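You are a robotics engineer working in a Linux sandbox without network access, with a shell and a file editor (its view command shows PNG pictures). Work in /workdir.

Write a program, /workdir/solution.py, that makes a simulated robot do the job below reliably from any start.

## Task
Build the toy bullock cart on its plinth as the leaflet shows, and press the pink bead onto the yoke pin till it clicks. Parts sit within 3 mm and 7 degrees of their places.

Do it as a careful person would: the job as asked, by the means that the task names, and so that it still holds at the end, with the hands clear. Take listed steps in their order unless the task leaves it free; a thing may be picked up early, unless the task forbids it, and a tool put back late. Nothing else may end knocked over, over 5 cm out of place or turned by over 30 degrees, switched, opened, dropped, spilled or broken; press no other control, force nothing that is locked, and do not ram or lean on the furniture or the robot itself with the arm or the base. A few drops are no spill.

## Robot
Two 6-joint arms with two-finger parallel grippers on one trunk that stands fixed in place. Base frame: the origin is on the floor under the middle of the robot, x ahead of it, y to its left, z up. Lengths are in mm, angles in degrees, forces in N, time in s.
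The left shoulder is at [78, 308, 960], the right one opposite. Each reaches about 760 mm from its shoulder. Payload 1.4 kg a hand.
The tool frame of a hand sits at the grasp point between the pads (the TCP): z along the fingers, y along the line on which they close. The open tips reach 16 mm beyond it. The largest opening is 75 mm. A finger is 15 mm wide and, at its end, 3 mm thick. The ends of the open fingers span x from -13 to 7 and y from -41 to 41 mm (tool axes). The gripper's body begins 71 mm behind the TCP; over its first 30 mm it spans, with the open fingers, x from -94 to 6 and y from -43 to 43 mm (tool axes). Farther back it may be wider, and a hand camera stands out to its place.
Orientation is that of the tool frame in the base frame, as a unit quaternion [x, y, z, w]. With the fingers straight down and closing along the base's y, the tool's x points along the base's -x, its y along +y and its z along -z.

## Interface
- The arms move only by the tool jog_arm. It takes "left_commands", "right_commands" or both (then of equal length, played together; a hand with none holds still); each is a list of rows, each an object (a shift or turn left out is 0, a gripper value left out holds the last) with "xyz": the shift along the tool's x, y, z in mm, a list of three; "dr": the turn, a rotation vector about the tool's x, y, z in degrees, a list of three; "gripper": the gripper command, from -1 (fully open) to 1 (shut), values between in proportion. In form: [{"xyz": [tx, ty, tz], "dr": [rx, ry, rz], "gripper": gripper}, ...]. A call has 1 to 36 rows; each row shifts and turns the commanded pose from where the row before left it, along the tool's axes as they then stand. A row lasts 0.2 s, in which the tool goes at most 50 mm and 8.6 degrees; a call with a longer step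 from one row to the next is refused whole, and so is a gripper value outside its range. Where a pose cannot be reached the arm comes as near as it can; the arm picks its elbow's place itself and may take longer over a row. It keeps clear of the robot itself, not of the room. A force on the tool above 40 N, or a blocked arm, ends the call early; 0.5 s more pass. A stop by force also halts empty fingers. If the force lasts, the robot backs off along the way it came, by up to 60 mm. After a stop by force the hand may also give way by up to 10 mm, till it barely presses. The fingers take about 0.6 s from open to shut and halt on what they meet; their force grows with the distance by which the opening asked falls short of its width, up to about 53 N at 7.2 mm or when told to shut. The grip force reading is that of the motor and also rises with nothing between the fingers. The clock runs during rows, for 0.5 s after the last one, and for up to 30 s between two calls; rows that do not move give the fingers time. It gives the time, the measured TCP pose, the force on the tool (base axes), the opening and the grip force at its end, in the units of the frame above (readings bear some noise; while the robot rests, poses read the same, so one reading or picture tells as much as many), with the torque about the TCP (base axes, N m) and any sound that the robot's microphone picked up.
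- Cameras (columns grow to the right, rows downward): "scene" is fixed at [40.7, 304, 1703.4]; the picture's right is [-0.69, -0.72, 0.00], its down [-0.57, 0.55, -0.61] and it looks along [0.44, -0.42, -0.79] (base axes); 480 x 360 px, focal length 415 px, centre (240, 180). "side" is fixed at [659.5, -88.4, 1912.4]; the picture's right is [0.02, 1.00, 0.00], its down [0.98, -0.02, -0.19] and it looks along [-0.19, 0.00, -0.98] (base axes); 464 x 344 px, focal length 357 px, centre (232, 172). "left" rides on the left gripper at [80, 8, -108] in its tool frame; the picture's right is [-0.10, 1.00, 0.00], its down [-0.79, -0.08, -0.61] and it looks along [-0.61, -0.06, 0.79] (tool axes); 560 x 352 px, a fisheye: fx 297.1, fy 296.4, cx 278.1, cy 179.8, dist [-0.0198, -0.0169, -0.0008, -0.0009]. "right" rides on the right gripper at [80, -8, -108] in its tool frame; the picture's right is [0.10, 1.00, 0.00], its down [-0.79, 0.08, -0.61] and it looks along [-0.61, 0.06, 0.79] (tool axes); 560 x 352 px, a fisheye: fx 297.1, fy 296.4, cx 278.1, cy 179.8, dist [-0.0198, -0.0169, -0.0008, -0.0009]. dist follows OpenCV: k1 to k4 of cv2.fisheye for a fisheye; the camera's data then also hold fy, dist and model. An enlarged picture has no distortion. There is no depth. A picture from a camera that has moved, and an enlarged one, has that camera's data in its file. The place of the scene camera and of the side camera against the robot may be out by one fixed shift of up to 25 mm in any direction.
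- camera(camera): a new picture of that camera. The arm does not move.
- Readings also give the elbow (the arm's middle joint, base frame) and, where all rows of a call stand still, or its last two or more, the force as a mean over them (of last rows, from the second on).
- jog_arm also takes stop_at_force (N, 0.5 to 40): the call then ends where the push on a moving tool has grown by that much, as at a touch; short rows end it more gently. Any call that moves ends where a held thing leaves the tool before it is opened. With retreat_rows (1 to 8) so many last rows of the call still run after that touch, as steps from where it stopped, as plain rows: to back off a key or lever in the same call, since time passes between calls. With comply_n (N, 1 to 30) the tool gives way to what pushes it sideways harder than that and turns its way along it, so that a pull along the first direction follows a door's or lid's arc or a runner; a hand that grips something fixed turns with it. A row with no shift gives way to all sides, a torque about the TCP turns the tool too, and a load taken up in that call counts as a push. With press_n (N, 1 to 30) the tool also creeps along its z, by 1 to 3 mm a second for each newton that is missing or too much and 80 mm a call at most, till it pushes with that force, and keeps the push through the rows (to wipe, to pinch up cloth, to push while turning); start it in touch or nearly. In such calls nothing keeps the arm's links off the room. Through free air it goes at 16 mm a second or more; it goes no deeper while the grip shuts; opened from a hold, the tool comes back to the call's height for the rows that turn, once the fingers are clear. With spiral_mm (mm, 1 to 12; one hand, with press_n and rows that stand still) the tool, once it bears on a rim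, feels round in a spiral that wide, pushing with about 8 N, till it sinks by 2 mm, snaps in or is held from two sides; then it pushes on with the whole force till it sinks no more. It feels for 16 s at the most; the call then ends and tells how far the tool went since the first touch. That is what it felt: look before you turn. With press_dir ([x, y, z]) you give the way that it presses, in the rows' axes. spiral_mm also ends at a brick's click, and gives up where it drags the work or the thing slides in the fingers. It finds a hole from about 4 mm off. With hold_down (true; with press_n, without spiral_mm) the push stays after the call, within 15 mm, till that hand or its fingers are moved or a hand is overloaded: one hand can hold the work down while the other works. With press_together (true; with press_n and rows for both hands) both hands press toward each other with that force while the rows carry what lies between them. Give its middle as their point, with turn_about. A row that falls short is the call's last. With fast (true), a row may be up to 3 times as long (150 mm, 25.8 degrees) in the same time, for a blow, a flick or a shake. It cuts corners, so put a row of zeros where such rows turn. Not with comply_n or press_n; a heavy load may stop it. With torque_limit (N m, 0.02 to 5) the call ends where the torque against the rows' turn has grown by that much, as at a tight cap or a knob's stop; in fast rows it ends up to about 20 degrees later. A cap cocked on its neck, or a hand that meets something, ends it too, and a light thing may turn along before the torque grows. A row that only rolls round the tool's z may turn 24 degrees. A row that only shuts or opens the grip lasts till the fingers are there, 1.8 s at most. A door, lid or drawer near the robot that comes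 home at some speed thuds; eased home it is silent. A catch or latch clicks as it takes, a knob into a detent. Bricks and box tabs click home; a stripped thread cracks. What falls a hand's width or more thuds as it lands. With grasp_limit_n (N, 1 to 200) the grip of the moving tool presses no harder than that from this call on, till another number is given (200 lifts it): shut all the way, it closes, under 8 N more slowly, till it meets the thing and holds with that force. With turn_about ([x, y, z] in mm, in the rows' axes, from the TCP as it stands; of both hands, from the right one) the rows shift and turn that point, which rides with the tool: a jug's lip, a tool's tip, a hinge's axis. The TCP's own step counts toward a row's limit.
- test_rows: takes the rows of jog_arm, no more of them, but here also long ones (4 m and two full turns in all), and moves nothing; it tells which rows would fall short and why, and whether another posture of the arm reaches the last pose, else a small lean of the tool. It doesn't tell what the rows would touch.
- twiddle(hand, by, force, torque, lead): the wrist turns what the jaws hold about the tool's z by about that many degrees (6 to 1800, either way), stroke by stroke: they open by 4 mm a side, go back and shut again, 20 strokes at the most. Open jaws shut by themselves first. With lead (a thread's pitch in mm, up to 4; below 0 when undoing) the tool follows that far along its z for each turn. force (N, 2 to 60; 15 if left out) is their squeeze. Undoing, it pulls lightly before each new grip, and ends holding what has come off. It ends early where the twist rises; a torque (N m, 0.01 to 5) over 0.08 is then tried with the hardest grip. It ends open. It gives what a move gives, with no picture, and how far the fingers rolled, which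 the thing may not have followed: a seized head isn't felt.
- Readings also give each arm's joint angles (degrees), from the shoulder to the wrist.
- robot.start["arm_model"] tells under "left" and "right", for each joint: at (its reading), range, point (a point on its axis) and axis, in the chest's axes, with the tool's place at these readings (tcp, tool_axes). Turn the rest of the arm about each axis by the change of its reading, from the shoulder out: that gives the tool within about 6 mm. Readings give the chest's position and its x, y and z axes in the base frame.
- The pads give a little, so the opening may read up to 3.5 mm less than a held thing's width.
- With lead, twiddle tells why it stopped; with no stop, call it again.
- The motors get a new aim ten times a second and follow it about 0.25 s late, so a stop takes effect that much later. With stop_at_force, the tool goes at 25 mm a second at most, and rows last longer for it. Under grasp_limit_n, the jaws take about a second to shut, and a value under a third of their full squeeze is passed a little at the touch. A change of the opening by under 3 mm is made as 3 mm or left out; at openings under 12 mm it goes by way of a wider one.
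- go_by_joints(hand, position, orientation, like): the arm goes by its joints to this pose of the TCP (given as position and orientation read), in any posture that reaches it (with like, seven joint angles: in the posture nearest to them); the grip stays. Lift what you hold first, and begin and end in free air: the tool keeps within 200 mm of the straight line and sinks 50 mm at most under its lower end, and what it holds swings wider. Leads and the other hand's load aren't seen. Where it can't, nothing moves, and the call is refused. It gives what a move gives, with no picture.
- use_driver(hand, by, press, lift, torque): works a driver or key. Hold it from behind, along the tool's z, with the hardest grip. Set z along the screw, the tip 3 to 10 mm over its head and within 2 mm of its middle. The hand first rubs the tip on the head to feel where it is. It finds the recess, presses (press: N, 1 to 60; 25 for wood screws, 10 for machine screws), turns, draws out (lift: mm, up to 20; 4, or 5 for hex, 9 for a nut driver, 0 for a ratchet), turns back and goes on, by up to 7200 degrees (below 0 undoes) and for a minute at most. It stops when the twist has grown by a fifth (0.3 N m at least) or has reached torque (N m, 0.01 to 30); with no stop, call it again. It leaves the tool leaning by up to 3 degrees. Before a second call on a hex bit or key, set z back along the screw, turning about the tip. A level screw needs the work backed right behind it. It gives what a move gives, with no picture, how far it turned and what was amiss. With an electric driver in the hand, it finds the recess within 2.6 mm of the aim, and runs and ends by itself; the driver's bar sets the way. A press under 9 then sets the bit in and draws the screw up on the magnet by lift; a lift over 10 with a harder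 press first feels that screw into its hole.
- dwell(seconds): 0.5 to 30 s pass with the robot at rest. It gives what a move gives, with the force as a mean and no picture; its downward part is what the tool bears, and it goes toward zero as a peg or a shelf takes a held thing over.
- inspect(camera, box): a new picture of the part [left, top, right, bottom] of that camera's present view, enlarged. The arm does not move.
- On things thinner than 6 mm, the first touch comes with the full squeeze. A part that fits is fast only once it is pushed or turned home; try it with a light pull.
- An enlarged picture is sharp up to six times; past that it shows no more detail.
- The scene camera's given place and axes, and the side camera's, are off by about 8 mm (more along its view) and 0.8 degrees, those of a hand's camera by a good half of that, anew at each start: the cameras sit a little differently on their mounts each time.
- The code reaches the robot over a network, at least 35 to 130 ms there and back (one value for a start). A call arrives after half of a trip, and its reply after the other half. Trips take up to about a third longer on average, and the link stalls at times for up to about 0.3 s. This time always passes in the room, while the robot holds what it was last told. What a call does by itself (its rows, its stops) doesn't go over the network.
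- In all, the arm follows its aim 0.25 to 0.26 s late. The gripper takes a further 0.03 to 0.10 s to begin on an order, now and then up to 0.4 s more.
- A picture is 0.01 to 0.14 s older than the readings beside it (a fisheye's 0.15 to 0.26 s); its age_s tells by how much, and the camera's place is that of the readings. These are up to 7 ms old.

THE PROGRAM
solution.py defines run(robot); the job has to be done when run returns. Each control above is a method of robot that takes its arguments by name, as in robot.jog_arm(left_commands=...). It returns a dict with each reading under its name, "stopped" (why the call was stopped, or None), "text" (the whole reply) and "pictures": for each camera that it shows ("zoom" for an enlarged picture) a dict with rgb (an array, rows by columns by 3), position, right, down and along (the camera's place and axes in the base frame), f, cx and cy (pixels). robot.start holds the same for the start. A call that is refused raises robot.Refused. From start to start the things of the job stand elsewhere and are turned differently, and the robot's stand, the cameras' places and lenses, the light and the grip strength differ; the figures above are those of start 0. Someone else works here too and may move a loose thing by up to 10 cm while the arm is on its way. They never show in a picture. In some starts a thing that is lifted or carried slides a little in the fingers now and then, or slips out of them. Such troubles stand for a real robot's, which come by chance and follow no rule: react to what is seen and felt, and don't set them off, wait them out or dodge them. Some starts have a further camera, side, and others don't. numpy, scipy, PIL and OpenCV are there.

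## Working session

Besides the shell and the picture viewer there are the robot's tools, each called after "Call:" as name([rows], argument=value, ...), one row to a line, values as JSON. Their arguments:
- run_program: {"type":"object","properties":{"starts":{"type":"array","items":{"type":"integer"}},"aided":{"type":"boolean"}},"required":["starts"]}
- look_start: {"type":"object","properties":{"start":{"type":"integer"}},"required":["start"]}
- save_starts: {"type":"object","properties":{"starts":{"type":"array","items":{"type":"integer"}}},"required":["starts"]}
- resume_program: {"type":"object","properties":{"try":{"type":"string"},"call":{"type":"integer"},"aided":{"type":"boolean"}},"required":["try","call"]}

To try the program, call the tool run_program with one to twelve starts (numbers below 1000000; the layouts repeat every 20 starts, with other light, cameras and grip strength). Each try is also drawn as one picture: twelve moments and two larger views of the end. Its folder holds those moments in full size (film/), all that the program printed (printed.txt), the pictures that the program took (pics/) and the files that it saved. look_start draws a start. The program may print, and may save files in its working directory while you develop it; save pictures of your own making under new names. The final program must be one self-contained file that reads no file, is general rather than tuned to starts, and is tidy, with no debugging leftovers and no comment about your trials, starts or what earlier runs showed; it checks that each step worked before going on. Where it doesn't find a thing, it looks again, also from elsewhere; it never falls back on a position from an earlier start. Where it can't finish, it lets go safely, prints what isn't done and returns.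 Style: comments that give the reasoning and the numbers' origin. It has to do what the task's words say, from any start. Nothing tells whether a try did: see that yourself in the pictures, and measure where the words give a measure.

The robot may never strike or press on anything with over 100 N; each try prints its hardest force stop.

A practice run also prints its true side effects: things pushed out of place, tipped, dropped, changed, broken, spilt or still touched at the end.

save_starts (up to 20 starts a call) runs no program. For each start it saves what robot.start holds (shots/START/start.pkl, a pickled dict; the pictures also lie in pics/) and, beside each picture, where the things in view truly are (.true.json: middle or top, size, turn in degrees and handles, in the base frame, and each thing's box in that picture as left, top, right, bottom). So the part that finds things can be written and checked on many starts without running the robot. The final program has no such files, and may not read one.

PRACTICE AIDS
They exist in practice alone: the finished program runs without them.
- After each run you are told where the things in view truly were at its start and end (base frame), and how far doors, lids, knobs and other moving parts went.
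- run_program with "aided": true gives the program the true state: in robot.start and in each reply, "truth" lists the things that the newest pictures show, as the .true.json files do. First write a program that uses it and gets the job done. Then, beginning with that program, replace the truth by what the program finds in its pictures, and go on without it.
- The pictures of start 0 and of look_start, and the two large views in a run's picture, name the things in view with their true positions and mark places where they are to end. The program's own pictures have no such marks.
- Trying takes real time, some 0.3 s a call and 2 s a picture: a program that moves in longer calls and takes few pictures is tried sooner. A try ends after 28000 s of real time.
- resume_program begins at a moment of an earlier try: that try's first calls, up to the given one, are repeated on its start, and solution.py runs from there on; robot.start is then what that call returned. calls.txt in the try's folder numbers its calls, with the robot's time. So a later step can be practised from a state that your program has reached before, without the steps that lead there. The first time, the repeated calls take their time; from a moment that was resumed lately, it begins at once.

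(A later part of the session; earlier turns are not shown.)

```bash
cd /workdir && grep -v "trim\|    look\|find " runs/031_start53/log.txt | sed -n '/pick wheel/,$p' | cut -c1-170 | head -130
```

```text
[69 156/271] pick wheel left cost 0.1 direct w 7.9 at [503. 246. 829.] z [ 0.02  0.04 -1.  ] grasp [-44. -10.   0.] q [ -2.  42.  81.  56.   2. -92.]
[69 156/271]    opening 11.999999999999996 [ 0.18 -0.4  -0.6  -0.68]
[78 172/295]   grasp error [-0.4  1.1  0.8] [0.4 0.4 0. ]
[79 174/298]   width 7.0
[80 175/302] fit wheel at [349.  69. 799.] z [ 0.01 -0.07 -1.  ] q [-47.  24. 108.  46.  -3.  43.]
[83 191/341]    miss [[8.14, -4.77, 66.81]] was [[5.4, -1.3, 65.7]] [ 0.7 -0.3 -0.4] sd [1.13 0.88 0.32]
[84 197/353]    views 25 [(7.1, [0.21, 0.8, -0.56]), (7.2, [-0.24, 0.89, -0.39]), (7.5, [-0.21, 0.8, -0.56])] took [ 0.21  0.8  -0.56]
[85 197/355]    miss [[7.37, -6.48, 66.5]] was [[8.7, -5.4, 66.6]] [ 0.4 -0.1 -0.9] sd [0.43 0.5  0.25]
[90 203/372]    miss [[1.38, 3.49, 44.98]] was [[0.7, 3.7, 44.3]] [2.1 1.  1. ] sd [0.48 0.32 0.21]
[91 203/374]    miss [[1.94, 3.46, 45.51]] was [[1.4, 3.5, 45.0]] [2.1 1.  0.9] sd [0.29 0.31 0.19]
[98 214/399]    stabbed [[0.64, 0.12, 30.76]] lag [ 0.2  1.1 -0.9  0.9  0.5  0.7]
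[99 214/401]    miss [[-0.55, -0.47, 31.8]] was [[0.0, -0.4, 31.0]] [ 3.9  2.4 -0.3] sd [0.82 0.51 0.32]
[100 214/404]    miss [[0.45, -0.08, 31.72]] was [[-0.5, -0.5, 31.8]] [ 3.8  2.4 -0.3] sd [0.33 0.33 0.21]
[102 220/416]    slid [[1.26, -3.18, 18.19]] lane [[4.0, -3.3, 17.4]] lag [ 0.8  1.3 -1.4 -1.5  1.7  1. ]
[103 220/418]    miss [[-0.34, 0.01, 24.09]] was [[1.1, -3.1, 18.0]] [ 4.4 -0.9 -1.1] sd [0.86 0.52 0.27]
[104 220/421]    miss [[0.37, 0.18, 23.94]] was [[-0.3, 0.0, 24.1]] [ 4.3 -0.9 -1.7] sd [0.34 0.33 0.2 ]
[108 228/438]    slid [[-1.14, -2.99, 11.4]] lane [[1.8, -2.7, 10.8]] lag [ 0.7  0.9 -0.6 -1.6  1.5  1.2]
[109 228/440]    miss [[-0.31, -0.18, 18.29]] was [[-0.8, -2.5, 11.3]] [ 2.6 -1.3 -2.9] sd [0.86 0.49 0.25]
[110 228/443]    miss [[0.26, -0.04, 18.13]] was [[-0.3, -0.2, 18.3]] [ 2.4 -1.  -3.3] sd [0.34 0.33 0.2 ]
[116 238/467]    slid [[-2.46, -1.95, 3.27]] lane [[-1.3, -1.7, 3.1]] lag [ 0.7  1.3 -0.7 -0.7  0.3  0.8]
[117 238/468]    miss [[-1.81, -0.51, 1.78]] was [[-3.4, -1.7, 3.4]] [ 3.   1.2 -2.9] sd [0.88 0.5  0.25]
[118 238/471]    miss [[-0.37, 0.11, 1.6]] was [[-1.8, -0.5, 1.8]] [ 2.9  1.4 -3.3] sd [0.31 0.34 0.2 ]
[121 242/480]    miss [[0.07, -0.13, 1.81]] was [[-0.0, 0.0, 1.6]] [-0.2  0.5 -6.2] sd [1.08 0.55 0.25]
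[122 242/482]    miss [[0.51, -0.16, 1.65]] was [[0.1, -0.1, 1.8]] [-0.   0.4 -6.3] sd [0.32 0.26 0.15]
[122 242/482] CHECKPOINT 122 2
[122 242/485]    tightness [0.0]
[122 242/485] pick wheel left cost 0.3 direct w 7.9 at [502. 381. 829.] z [ 0.02  0.09 -1.  ] grasp [-45.  -1.  -0.] q [ 14.  44.  76.  58.   5. -75.]
[122 242/485]    opening 11.999999999999996 [ 0.17 -0.41 -0.6  -0.68]
[131 261/513]   grasp error [ 0.3 -1.4 -0.5] [0.3 0.6 0.6]
[132 263/516]   width 7.0
[133 265/520] fit wheel at [439.  72. 799.] z [-0.01 -0.37 -0.93] q [-25.  44.  75.  52. -19.  64.]
[135 271/539]    miss [[-2.99, -4.13, 62.72]] was [[-3.5, -2.1, 63.8]] [ 0.6 -1.7  0. ] sd [0.96 1.01 0.38]
[136 274/547]    views 31 [(6.2, [0.41, 0.72, -0.56]), (6.3, [0.23, 0.89, -0.39]), (6.6, [0.2, 0.8, -0.56])] took [ 0.41  0.72 -0.56]
[137 274/549]    miss [[-2.38, -4.37, 62.8]] was [[-3.0, -4.1, 62.7]] [ 1.  -1.5 -0. ] sd [0.34 0.36 0.28]
[141 279/560]    miss [[-0.23, 1.99, 49.52]] was [[0.1, 4.1, 49.3]] [ 0.5 -1.4 -1.1] sd [0.31 0.32 0.24]
[142 279/563]    miss [[-0.44, 2.45, 49.62]] was [[-0.2, 2.0, 49.5]] [ 0.7 -1.2 -1.2] sd [0.27 0.31 0.23]
[144 281/568]    miss [[-0.05, 2.58, 46.14]] was [[-0.2, 2.9, 46.0]] [ 3.6 -2.8 -1.2] sd [0.26 0.28 0.2 ]
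[145 281/570]    miss [[-0.16, 2.91, 46.27]] was [[-0.0, 2.6, 46.1]] [ 3.8 -2.6 -1.2] sd [0.25 0.29 0.21]
[148 285/579]    miss [[-0.2, 2.2, 50.09]] was [[-0.1, 3.4, 50.1]] [ 0.7 -1.2 -0.9] sd [0.25 0.26 0.21]
[149 285/582]    miss [[-0.26, 2.46, 50.23]] was [[-0.2, 2.2, 50.1]] [ 0.8 -1.  -0.9] sd [0.24 0.29 0.21]
[152 288/589]    miss [[0.33, 2.92, 45.64]] was [[0.9, 2.7, 46.2]] [ 5.  -3.  -0.9] sd [0.23 0.25 0.18]
[153 288/592]    miss [[0.33, 3.17, 45.8]] was [[0.3, 2.9, 45.6]] [ 5.  -2.8 -0.9] sd [0.24 0.28 0.21]
[156 292/603]    miss [[1.1, 3.08, 51.35]] was [[1.0, 4.2, 51.4]] [ 0.5 -0.8 -1. ] sd [0.23 0.24 0.2 ]
[157 292/605]    miss [[0.98, 3.2, 51.2]] was [[1.1, 3.1, 51.3]] [ 0.6 -0.6 -1. ] sd [0.23 0.28 0.21]
[159 295/611]    miss [[0.47, 2.95, 47.08]] was [[0.2, 2.8, 46.9]] [ 3.2 -2.2 -0.9] sd [0.22 0.24 0.18]
[160 295/614]    miss [[0.48, 3.2, 47.36]] was [[0.5, 3.0, 47.1]] [ 3.3 -2.  -0.9] sd [0.23 0.28 0.2 ]
[161 298/621]    stabbed [[0.43, 1.05, 28.99]] lag [-0.2 -1.4  1.  -1.2  0.1 -0.4]
[162 298/623]    miss [[-0.23, 0.61, 29.24]] was [[1.1, 0.3, 28.8]] [ 3.  -4.7  0.1] sd [0.57 0.57 0.31]
[163 298/625]    miss [[-0.19, 0.94, 29.21]] was [[-0.2, 0.6, 29.2]] [ 3.3 -4.3 -0. ] sd [0.31 0.34 0.22]
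[165 303/637]    slid [[2.01, 1.58, 17.28]] lane [[0.1, 0.9, 16.5]] lag [-0.6 -1.2  1.   1.9 -0.5 -1.4]
[166 303/640]    miss [[0.24, 0.4, 20.71]] was [[3.0, 1.0, 16.9]] [ 2.6 -2.6  0.2] sd [0.61 0.58 0.28]
[167 303/642]    miss [[-0.05, 1.16, 20.81]] was [[0.2, 0.4, 20.7]] [ 3.  -2.3 -0. ] sd [0.33 0.34 0.22]
[174 314/668]    slid [[3.15, 2.12, 20.83]] lane [[1.5, 1.7, 20.4]] lag [-0.8 -1.4  1.4  2.4 -0.8 -1.3]
[175 314/670]    miss [[-0.07, 0.8, 19.74]] was [[4.7, 1.8, 20.6]] [ 3.  -1.9  0.2] sd [0.62 0.6  0.28]
[176 314/674]    miss [[0.01, 1.18, 20.01]] was [[-0.1, 0.8, 19.7]] [ 3.3 -1.5  0.2] sd [0.33 0.34 0.21]
[181 324/696]    slid [[2.55, 2.46, 19.61]] lane [[3.6, 2.1, 19.8]] lag [-0.7 -1.3  1.5  2.4 -1.2 -1.4]
[182 324/698]    miss [[-0.03, 0.5, 19.57]] was [[6.6, 2.2, 19.9]] [3.2 0.6 0.9] sd [0.64 0.6  0.27]
[183 324/701]    miss [[-0.26, 1.16, 19.72]] was [[-0.0, 0.5, 19.6]] [3.4 1.  0.5] sd [0.33 0.35 0.21]
[187 332/717]    slid [[3.89, 1.82, 20.94]] lane [[7.5, 1.8, 21.1]] lag [-1.  -1.1  1.6  2.4 -0.9 -1.6]
[188 332/719]    miss [[-0.77, 0.77, 20.02]] was [[10.7, 1.8, 21.0]] [ 2.4  2.3 -1. ] sd [0.63 0.62 0.27]
[189 332/722]    miss [[-1.27, 0.31, 20.49]] was [[-0.8, 0.8, 20.0]] [ 2.9  3.7 -1.4] sd [0.96 1.07 0.38]
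[192 337/733]    miss [[-0.76, 0.19, 20.03]] was [[-0.0, -0.0, 20.5]] [0.4 0.1 2.1] sd [0.91 0.72 0.29]
[193 337/735]    miss [[-0.57, 0.22, 19.9]] was [[-0.8, 0.2, 20.0]] [0.4 0.2 1.8] sd [0.31 0.26 0.17]
[193 337/735] TROUBLE the wheel does not sit right
[193 337/735] CHECKPOINT 193 2
[196 345/750]    tightness [0.0]
[196 345/750] pick wheel left cost 1.0 direct w 7.9 at [456.  53. 838.] z [ 0.01 -0.17 -0.99] grasp [-34.  27.  -0.] q [-34.  48.  67.  59.  -8.  55.]
[196 345/750]    opening 11.999999999999996 [ 0.31 -0.34 -0.6  -0.68]
[205 360/773]   grasp error [ 0.6 -1.1 -0.5] [0.1 1.3 0.8]
[206 362/776]   width 7.0
[206 362/776] fit wheel at [436.  72. 799.] z [ 0.   -0.23 -0.97] q [-32.  51.  62.  60. -11.  58.]
[207 367/789]    views 25 [(7.8, [0.41, 0.72, -0.56]), (7.9, [0.46, 0.8, -0.39]), (7.9, [0.21, 0.8, -0.56])] took [ 0.41  0.72 -0.56]
[208 367/791]    miss [[-0.41, 0.68, 20.83]] was [[-0.8, 0.3, 20.9]] [ 1.6 -1.   1.7] sd [0.55 0.65 0.39]
[211 373/806]    slid [[0.07, 0.7, 2.9]] lane [[-1.5, 0.4, 2.4]] lag [-0.4 -1.6  1.  -0.1  0.4 -0.5]
[212 373/807]    miss [[0.04, 0.38, 2.17]] was [[0.5, 0.5, 2.9]] [ 1.8 -0.9  2.1] sd [0.78 0.45 0.25]
[213 373/810]    miss [[-0.46, 0.88, 2.22]] was [[0.0, 0.4, 2.2]] [ 2.1 -0.4  1.9] sd [0.37 0.35 0.21]
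[216 378/822]    slid [[0.82, 2.38, 3.38]] lane [[-1.0, 1.8, 2.7]] lag [-0.5 -1.6  1.2 -0.   0.1 -0.9]
[217 378/824]    miss [[0.48, 0.46, 3.74]] was [[1.0, 2.0, 3.1]] [ 2.  -2.2  2.1] sd [0.75 0.43 0.26]
[218 378/827]    miss [[-0.13, 1.01, 3.89]] was [[0.5, 0.5, 3.7]] [ 2.4 -1.7  2.4] sd [0.37 0.34 0.2 ]
[223 386/846]    slid [[-1.16, 1.3, 4.18]] lane [[-2.0, 1.3, 4.3]] lag [-0.7 -1.4  0.8  0.9 -0.2 -0.8]
[224 386/848]    miss [[-0.07, 0.67, 3.82]] was [[0.1, 1.4, 4.8]] [2.8 0.7 2.3] sd [0.75 0.43 0.24]
[225 386/851]    miss [[-0.41, 1.13, 3.88]] was [[-0.1, 0.7, 3.8]] [3.1 1.1 1.7] sd [0.36 0.34 0.21]
[229 394/867]    slid [[0.77, 2.74, 6.22]] lane [[-1.4, 2.8, 5.8]] lag [-0.6 -1.6  1.2  1.1 -0.4 -1. ]
[230 394/869]    miss [[-0.11, 0.7, 4.31]] was [[0.8, 2.9, 6.2]] [3.2 0.3 2. ] sd [0.77 0.43 0.24]
[231 394/872]    miss [[-0.62, 1.18, 4.41]] was [[-0.1, 0.7, 4.3]] [3.6 0.8 2.6] sd [0.38 0.34 0.2 ]
[234 398/879]    miss [[-0.36, -0.15, 4.2]] was [[0.0, -0.0, 4.4]] [-0.3 -0.1  2.6] sd [1.01 0.52 0.28]
[235 398/881]    miss [[-0.39, 0.01, 4.22]] was [[-0.4, -0.2, 4.2]] [-0.1  0.1  2.8] sd [0.36 0.28 0.17]
[235 398/881] TROUBLE the wheel does not sit right
[238 407/895] CHECKPOINT 238 2
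[240 411/906]    tightness [0.0]
[240 411/906] pick wheel right cost 1.2 direct w 7.9 at [443.  65. 843.] z [ 0.01  0.46 -0.89] grasp [-42.  15.  -0.] q [ 40.  51.  63.  46.  23. -43.]
[240 411/906]    opening 11.999999999999996 [ 0.28 -0.35 -0.6  -0.68]
[248 429/932]   grasp error [-0.1  0.1  0.1] [ 0.2  0.8 -1.2]
[249 430/935]   width 7.0
[249 430/935] fit wheel at [440.  71. 799.] z [ 0.    0.42 -0.91] q [ 39.  66.  34.  64.  20. -44.]
[250 436/950]    views 33 [(7.0, [0.46, -0.8, -0.39]), (7.2, [0.41, -0.72, -0.56]), (7.2, [0.59, -0.59, -0.56])] took [ 0.46 -0.8  -0.39]
[251 436/952]    miss [[-0.25, -0.57, 4.05]] was [[-0.7, -0.5, 4.2]] [-1.1 -0.7  3.4] sd [0.44 0.77 0.39]
[254 441/965]    slid [[1.38, -0.43, 1.43]] lane [[0.2, -0.7, 0.9]] lag [ 0.5 -1.2 -0.   0.6 -0.8  0.4]
[255 441/967]    miss [[1.85, 1.16, 1.49]] was [[2.1, -0.4, 1.3]] [-1.  -1.4  3.8] sd [0.65 0.66 0.28]
[256 441/970]    miss [[0.3, -0.35, 1.01]] was [[1.9, 1.2, 1.5]] [-1.1 -1.2  3. ] sd [0.28 0.41 0.21]
[259 446/978]    miss [[-0.57, -0.41, 1.11]] was [[0.0, -0.0, 1.0]] [-0.2 -0.4  3. ] sd [0.84 0.79 0.25]
[260 446/981]    miss [[-0.33, -0.45, 1.02]] was [[-0.6, -0.4, 1.1]] [-0.1 -0.1  3.8] sd [0.27 0.3  0.16]
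[260 446/981] CHECKPOINT 260 3
[260 446/981]    tightness [0.0]
[260 446/981] pick linchpin left cost 2.5 direct w 11.8 at [431. 476. 771.] z [ 0.   -0.27 -0.96] grasp [ 1.  3. 20.] q [ 36.  57.  74.  59. -13. -49.]
[260 446/981]    opening 11.999999999999996 [ 0.07 -0.48 -0.68 -0.76]
[266 455/997]   grasp error [-0.8  1.3  0.3] [-1.1 -2.5  0.2]
[267 457/999]   width 10.1
[268 459/1002] fit linchpin at [340.  73. 804.] z [ 0.29  0.19 -0.94] q [-57.  25. 116.  39.  20.  95.]
[271 472/1029]    miss [[-7.07, -0.32, 27.6]] was [[-4.5, 1.6, 30.2]] [-5.7 -2.4  0.4] sd [1.15 2.41 1.43]
[272 479/1043]    views 27 [(10.6, [0.24, 0.89, -0.39]), (10.7, [-0.18, 0.68, -0.71]), (10.7, [0.21, 0.8, -0.56])] took [ 0.24  0.89 -0.39]
[273 479/1044]    miss [[-7.93, 0.26, 30.13]] was [[-7.6, -0.7, 27.2]] [-5.6 -2.1  0.3] sd [1.07 2.58 0.44]
[274 481/1047] TROUBLE there is no room for the hand as the linchpin sits in it
[275 482/1049] CHECKPOINT 275 3
[275 482/1050] fit linchpin at [340.  72. 803.] z [ 0.22  0.38 -0.9 ] q [-58.  41.  93.  59.  23.  61.]
[278 490/1066]    miss [[-0.26, 14.58, 45.94]] was [[-0.6, 12.1, 47.3]] [ 3.   2.  -0.5] sd [6.   1.31 1.48]
[279 497/1081]    views 12 [(10.9, [0.25, 0.94, -0.21]), (10.9, [-0.0, 0.98, -0.21]), (11.8, [-0.21, 0.8, -0.56])] took [ 0.25  0.94 -0.21]
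[280 497/1083]    miss [[-1.71, 13.41, 47.07]] was [[-1.3, 13.1, 45.7]] [ 1.2  3.4 -0.3] sd [5.22 1.52 0.41]
[281 499/1087]       held up [ 0.   2.1  0.5 -0.8 -4.5 -0. ]
[283 501/1093] TROUBLE something holds the left arm up
[284 503/1098] fit linchpin at [443. 380. 756.] z [-0.02 -0.41 -0.91] q [ 27.  52.  83.  59. -20. -61.]
[286 512/1118]    miss [[-0.94, 0.82, 32.35]] was [[-3.6, 1.7, 31.0]] [ 2.6  1.4 -0.5] sd [1.17 1.07 1.76]
[287 516/1125]    views 20 [(10.1, [0.23, 0.89, -0.4]), (10.2, [0.45, 0.8, -0.4]), (10.3, [0.58, 0.59, -0.57])] took [ 0.23  0.89 -0.4 ]
[288 516/1126]    miss [[-0.54, 0.86, 32.08]] was [[-0.5, 0.7, 32.9]] [0.4 1.6 0. ] sd [0.65 0.97 0.35]
[292 520/1136]    miss [[3.45, 0.8, 18.48]] was [[3.7, 0.7, 17.5]] [ 2.9 -1.6 -1. ] sd [0.57 1.41 1.07]
[293 520/1138]    miss [[2.68, -1.8, 18.58]] was [[3.4, 0.8, 18.5]] [-3.7  0.3 -1.1] sd [1.01 1.78 0.66]
[294 528/1152]    views 19 [(11.2, [-0.46, 0.79, -0.4]), (11.2, [0.6, 0.35, -0.71]), (12.0, [-0.24, 0.89, -0.4])] took [-0.46  0.79 -0.4 ]
[295 528/1154]    miss [[2.46, -1.4, 18.38]] was [[2.1, -2.1, 18.3]] [-5.3  0.4 -1.2] sd [0.87 1.11 0.34]
[298 532/1161]    miss [[3.5, 1.91, 19.16]] was [[3.7, 2.6, 18.4]] [ 0.5 -1.9  0.5] sd [0.8  1.46 1.02]
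[299 532/1162]    miss [[3.41, 1.57, 18.57]] was [[3.5, 1.9, 19.2]] [-0.1 -1.8  0.5] sd [0.66 1.41 0.26]
```

```bash
cd /workdir && grep -v "find " runs/031_start20/log.txt | sed -n '/giving up on wheel/,$p' | cut -c1-180 | grep -v "trim" | head -110
```

```text
[286 488/1057] TROUBLE giving up on wheel
[286 488/1057] CHECKPOINT 286 1
[286 488/1060]    tightness [4.9, 6.4]
[286 488/1060] pick linchpin left cost 12.5 direct w 11.8 at [453. 200. 773.] z [ 0.2   0.34 -0.92] grasp [-11.  -6.  14.] q [-32.  41. 106.  28.  24.  90.]
[286 488/1060]    opening 11.999999999999996 [5.61 5.53 5.45 5.37]
[288 498/1074]     look left j0 linch 0.78
[290 501/1079]     look left j0 linch 0.66
[297 509/1093]     look left j0 linch 0.66
[299 511/1098]   grasp error [-0.3 -1.5  0.5] [ 0.1 -1.1  0.5]
[300 513/1101]   width 10.5
[301 514/1105] fit linchpin at [494.  -8. 804.] z [ 0.38 -0.82 -0.42] q [-27.  37. 116. -35. -34.  21.]
[303 519/1117]     look left j0 bed 0.63 bead 0.00 linch 0.81
[303 519/1117]    miss [[-2.15, -4.03, 20.09]] was [[-1.4, -4.1, 30.6]] [-1.5  2.  -2.4] sd [1.34 0.47 0.24]
[304 524/1127]    views 52 [(8.3, [0.72, 0.42, -0.55]), (8.5, [0.59, 0.59, -0.55]), (8.8, [0.8, 0.47, -0.38])] took [ 0.72  0.42 -0.55]
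[305 524/1129]     look right j0 bed 0.63 linch 0.80
[305 524/1129]    miss [[-3.39, -4.08, 19.38]] was [[-2.6, -3.2, 20.5]] [-1.9  1.9 -2.2] sd [0.5  0.58 0.35]
[310 530/1142]     look left j0 bed 0.55 bead 0.13 linch 0.82
[310 530/1142]    miss [[-0.75, 1.64, 13.19]] was [[-0.3, 0.9, 15.5]] [ 0.8 -0.6 -1.8] sd [0.41 0.24 0.16]
[311 530/1145]     look right j0 bed 0.63 plint 0.37 linch 0.76
[311 530/1145]    miss [[-0.69, 1.53, 12.84]] was [[-0.7, 1.6, 13.2]] [ 0.6 -0.4 -1.9] sd [0.29 0.33 0.23]
[314 533/1151]     look left j0 bed 0.59 bead 0.11 linch 0.85
[314 533/1151]    miss [[0.46, 0.7, 14.68]] was [[0.9, 0.8, 15.2]] [ 1.4 -0.9 -3. ] sd [0.34 0.21 0.14]
[315 533/1153]     look right j0 bed 0.66 plint 0.34 linch 0.76
[315 533/1153]    miss [[0.56, 0.53, 14.26]] was [[0.5, 0.7, 14.7]] [ 1.3 -0.7 -3.1] sd [0.26 0.31 0.22]
[316 536/1158]    stabbed [[-0.53, 0.73, 0.11]] lag [-0.1  1.  -0.6 -1.3 -0.   0. ]
[317 536/1159]     look left j0 bed 0.66 bead 0.02 linch 0.79
[317 536/1159]    miss [[0.08, -0.24, 0.07]] was [[-0.5, 0.9, 0.1]] [-0.1  0.1 -3.6] sd [0.65 0.26 0.24]
[318 536/1162]     look right j0 bed 0.62 linch 0.79
[318 536/1162]    miss [[1.18, -0.19, 0.07]] was [[0.1, -0.2, 0.1]] [ 0.3 -0.3 -3.5] sd [0.3  0.33 0.28]
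[321 540/1169]     look left j0 bed 0.54 bead 0.00 linch 0.78
[321 540/1169]    miss [[0.23, 0.18, -0.7]] was [[-0.0, -0.0, 0.0]] [ 0.5 -1.3 -3.5] sd [0.4  0.25 0.24]
[322 540/1172]     look right j0 bed 0.61 linch 0.76
[322 540/1172]    miss [[0.23, 0.43, -0.74]] was [[0.2, 0.2, -0.7]] [-0.4  3.3 -3.5] sd [0.26 0.21 0.19]
[322 540/1172] CHECKPOINT 322 2
[322 540/1172]    tightness [0.0]
[322 540/1172] pick linchpin left cost 5.5 direct w 11.8 at [542. 377. 770.] z [ 0.08 -0.3  -0.95] grasp [ 0.  4. 20.] q [ 20.  58.  69.  50. -20. -68.]
[322 540/1172]    opening 11.999999999999996 [ 0.07 -0.48 -0.68 -0.76]
[324 547/1180]     look left j0 linch 0.77
[326 549/1184]     look left j0 linch 0.71
[329 552/1188]     look left j0 linch 0.74
[335 560/1198]   grasp error [0.3 0.2 1.3] [-0.2 -0.   0.6]
[336 562/1200]   width 10.5
[337 563/1203] fit linchpin at [377. -30. 804.] z [ 0.28  0.14 -0.95] q [-60.  42.  86.  49.  22.  96.]
[340 577/1226]     look left j0 bed 0.82 linch 0.73
[340 577/1226]    miss [[-34.94, 4.44, 27.2]] was [[-21.9, 2.1, 31.4]] [-11.5   7.    1. ] sd [ 1.41 12.57  3.28]
[341 583/1238]    views 19 [(25.1, [0.24, 0.89, -0.39]), (25.7, [0.21, 0.8, -0.56]), (25.7, [0.25, 0.94, -0.21])] took [ 0.24  0.89 -0.39]
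[342 583/1241]     look right j1 bed 0.64 linch 0.63
[342 583/1241]    miss [[-34.11, 8.64, 32.85]] was [[-35.1, 4.3, 26.5]] [-12.6   5.9   0.4] sd [ 2.46 12.47  3.27]
[343 586/1248]       held up [-0.6  0.9 -2.8 -5.1 -1.8  1.3]
[345 588/1251] TROUBLE something holds the left arm up
[346 589/1253] CHECKPOINT 346 2
[346 589/1255] fit linchpin at [434. 279. 756.] z [ 0.08 -0.47 -0.88] q [ 15.  37. 114.  28. -31. -88.]
[348 600/1272]     look left j0 tray 0.84 linch 0.62
[348 600/1272]    miss [[-6.04, -17.94, 36.22]] was [[-9.2, -5.2, 27.3]] [-4.1 -0.2 -1.2] sd [7.17 2.59 1.56]
[349 606/1283]    views 27 [(15.6, [0.01, 0.93, -0.37]), (15.7, [-0.23, 0.9, -0.37]), (16.2, [-0.2, 0.81, -0.55])] took [ 0.01  0.93 -0.37]
[350 606/1285]     look right j0 tray 0.86 linch 0.74
[350 606/1285]    miss [[-5.8, -17.96, 30.89]] was [[-5.6, -17.4, 36.1]] [-7.2 -0.  -1.1] sd [7.24 2.33 0.48]
[356 613/1298]     look left j0 tray 0.86 linch 0.66
[356 613/1298]    miss [[5.45, -0.53, 23.19]] was [[5.7, 1.2, 23.3]] [ 1.8 -1.7 -0.5] sd [0.41 2.15 0.64]
[357 613/1300]     look right j1 tray 0.87 linch 0.69
[357 613/1300]    miss [[4.13, -0.09, 21.65]] was [[5.4, -0.5, 23.2]] [-0.9 -1.6 -0.5] sd [0.47 2.2  0.5 ]
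[358 616/1305]    views 25 [(9.5, [0.59, 0.58, -0.56]), (10.7, [0.5, 0.49, -0.71]), (10.8, [0.61, 0.34, -0.71])] took [ 0.59  0.58 -0.56]
[359 616/1306]     look right j0 tray 0.73 linch 0.56
[359 616/1306]    miss [[4.13, -0.93, 22.09]] was [[3.7, -0.2, 21.6]] [-2.3 -1.7 -0.6] sd [0.72 1.73 0.37]
[364 621/1315]     look left j0 tray 0.85 linch 0.77
[364 621/1315]    miss [[3.88, -1.27, 18.44]] was [[4.1, 1.3, 17.3]] [-2.4 -2.3 -3.5] sd [0.67 1.55 0.59]
[365 621/1317]     look right j0 tray 0.76 linch 0.52
[365 621/1317]    miss [[3.85, -1.11, 18.04]] was [[3.9, -1.3, 18.4]] [-3.4 -2.6 -3.5] sd [0.67 1.54 0.3 ]
[369 627/1326]     look left j0 tray 0.85 linch 0.76
[369 627/1326]    miss [[6.29, -0.71, 24.67]] was [[7.3, 1.9, 24.2]] [-0.  -1.6 -1. ] sd [0.43 2.43 1.14]
[370 627/1328]     look right j0 tray 0.79 linch 0.53
[370 627/1328]    miss [[6.53, -0.39, 24.18]] was [[6.3, -0.7, 24.7]] [-1.2 -1.7 -0.8] sd [0.46 2.51 0.31]
[373 630/1334]     look left j0 tray 0.84 linch 0.76
[373 630/1334]    miss [[3.73, -0.22, 19.29]] was [[4.3, 0.8, 18.7]] [-0.7 -0.5 -1.1] sd [0.3  1.4  0.92]
[374 630/1336]     look right j1 tray 0.73 linch 0.59
[374 630/1336]    miss [[5.3, 0.45, 18.35]] was [[3.7, -0.2, 19.3]] [-2.7 -1.6 -1.4] sd [1.1  2.23 0.8 ]
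[377 635/1344]    stabbed [[3.07, 0.82, 7.13]] lag [-0.   2.1 -0.4 -1.9  0.2 -0. ]
[378 642/1353]    wiggled [[0.81, -0.75, 7.61]]
[379 642/1354]     look left j0 tray 0.84 linch 0.76
[379 642/1354]    miss [[0.33, -3.55, 9.99]] was [[0.8, -0.7, 7.6]] [-3.  -0.5 -3.2] sd [1.34 0.52 1.24]
[380 642/1356]     look right j0 tray 0.74 linch 0.63
[380 642/1356]    miss [[0.42, -3.53, 10.62]] was [[0.3, -3.5, 10.0]] [-4.5 -0.6 -3. ] sd [1.33 0.44 0.34]
[382 643/1359]     look left j0 tray 0.85 linch 0.78
[382 643/1359]    miss [[3.79, -3.38, 17.5]] was [[4.4, -2.2, 18.4]] [-3.9 -1.4 -3.2] sd [1.49 1.53 0.82]
[383 643/1361]     look right j0 tray 0.77 linch 0.60
[383 643/1361]    miss [[3.74, -3.23, 17.26]] was [[3.8, -3.4, 17.5]] [-4.9 -1.6 -3.2] sd [1.44 1.48 0.33]
[384 648/1366]    views 25 [(14.7, [-0.24, 0.88, -0.41]), (15.0, [-0.18, 0.67, -0.72]), (15.3, [-0.21, 0.79, -0.57])] took [-0.24  0.88 -0.41]
[385 648/1367]     look right j0 tray 0.88 linch 0.77
[385 648/1367]    miss [[4.19, -3.12, 17.83]] was [[4.5, -3.0, 17.6]] [-5.3 -1.9 -3.2] sd [1.39 1.68 0.29]
[389 652/1375]     look left j0 tray 0.86 linch 0.78
[389 652/1375]    miss [[1.32, -1.66, 17.26]] was [[1.8, 0.4, 16.7]] [-0.5  0.1 -0.1] sd [0.69 0.62 1.08]
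[390 652/1376]     look right j0 tray 0.89 linch 0.73
[390 652/1376]    miss [[1.39, -1.75, 17.5]] was [[1.3, -1.7, 17.3]] [-0.7 -0.  -0.1] sd [0.72 0.68 0.26]
[394 656/1383]     look left j0 tray 0.86 linch 0.78
[394 656/1383]    miss [[2.93, -0.98, 17.65]] was [[3.8, 0.4, 17.6]] [-0.4 -0.9 -1.7] sd [0.45 1.16 0.89]
[395 656/1385]     look right j0 tray 0.89 linch 0.73
[395 656/1385]    miss [[2.92, -1.06, 17.49]] was [[2.9, -1.0, 17.7]] [-0.6 -1.1 -1.7] sd [0.48 1.18 0.25]
[397 660/1389]    stabbed [[0.2, 1.3, 1.85]] lag [-0.   1.3 -0.4 -1.9  0.  -0. ]
[398 660/1390]     look left j0 tray 0.86 linch 0.79
[398 660/1390]    miss [[0.36, -0.29, 2.81]] was [[0.2, 1.3, 1.8]] [-0.6  0.9 -0.9] sd [0.33 0.43 1.11]
[399 660/1392]     look right j0 tray 0.88 linch 0.75
[399 660/1392]    miss [[0.24, -0.32, 3.4]] was [[0.4, -0.3, 2.8]] [-0.3  0.9 -0.9] sd [0.27 0.47 0.27]
[400 667/1401]    wiggled [[-1.81, 0.62, -1.08]]
[401 667/1402]     look left j0 tray 0.87 linch 0.83
[401 667/1402]    miss [[0.03, 0.09, -0.62]] was [[-1.8, 0.6, -1.1]] [-0.8  0.4 -1. ] sd [0.3  0.38 1.08]
[402 667/1404]     look right j0 tray 0.89 linch 0.72
[402 667/1404]    miss [[-0.06, 0.07, -0.28]] was [[0.0, 0.1, -0.6]] [ 0.1  0.6 -1.1] sd [0.25 0.43 0.27]
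[405 670/1408]     look left j0 tray 0.86 linch 0.80
[405 670/1408]    miss [[-0.37, 0.1, -0.04]] was [[-0.0, 0.0, 0.0]] [-0.2  1.  -1.1] sd [0.27 0.31 0.92]
[406 670/1409]     look right j0 tray 0.89 linch 0.79
```

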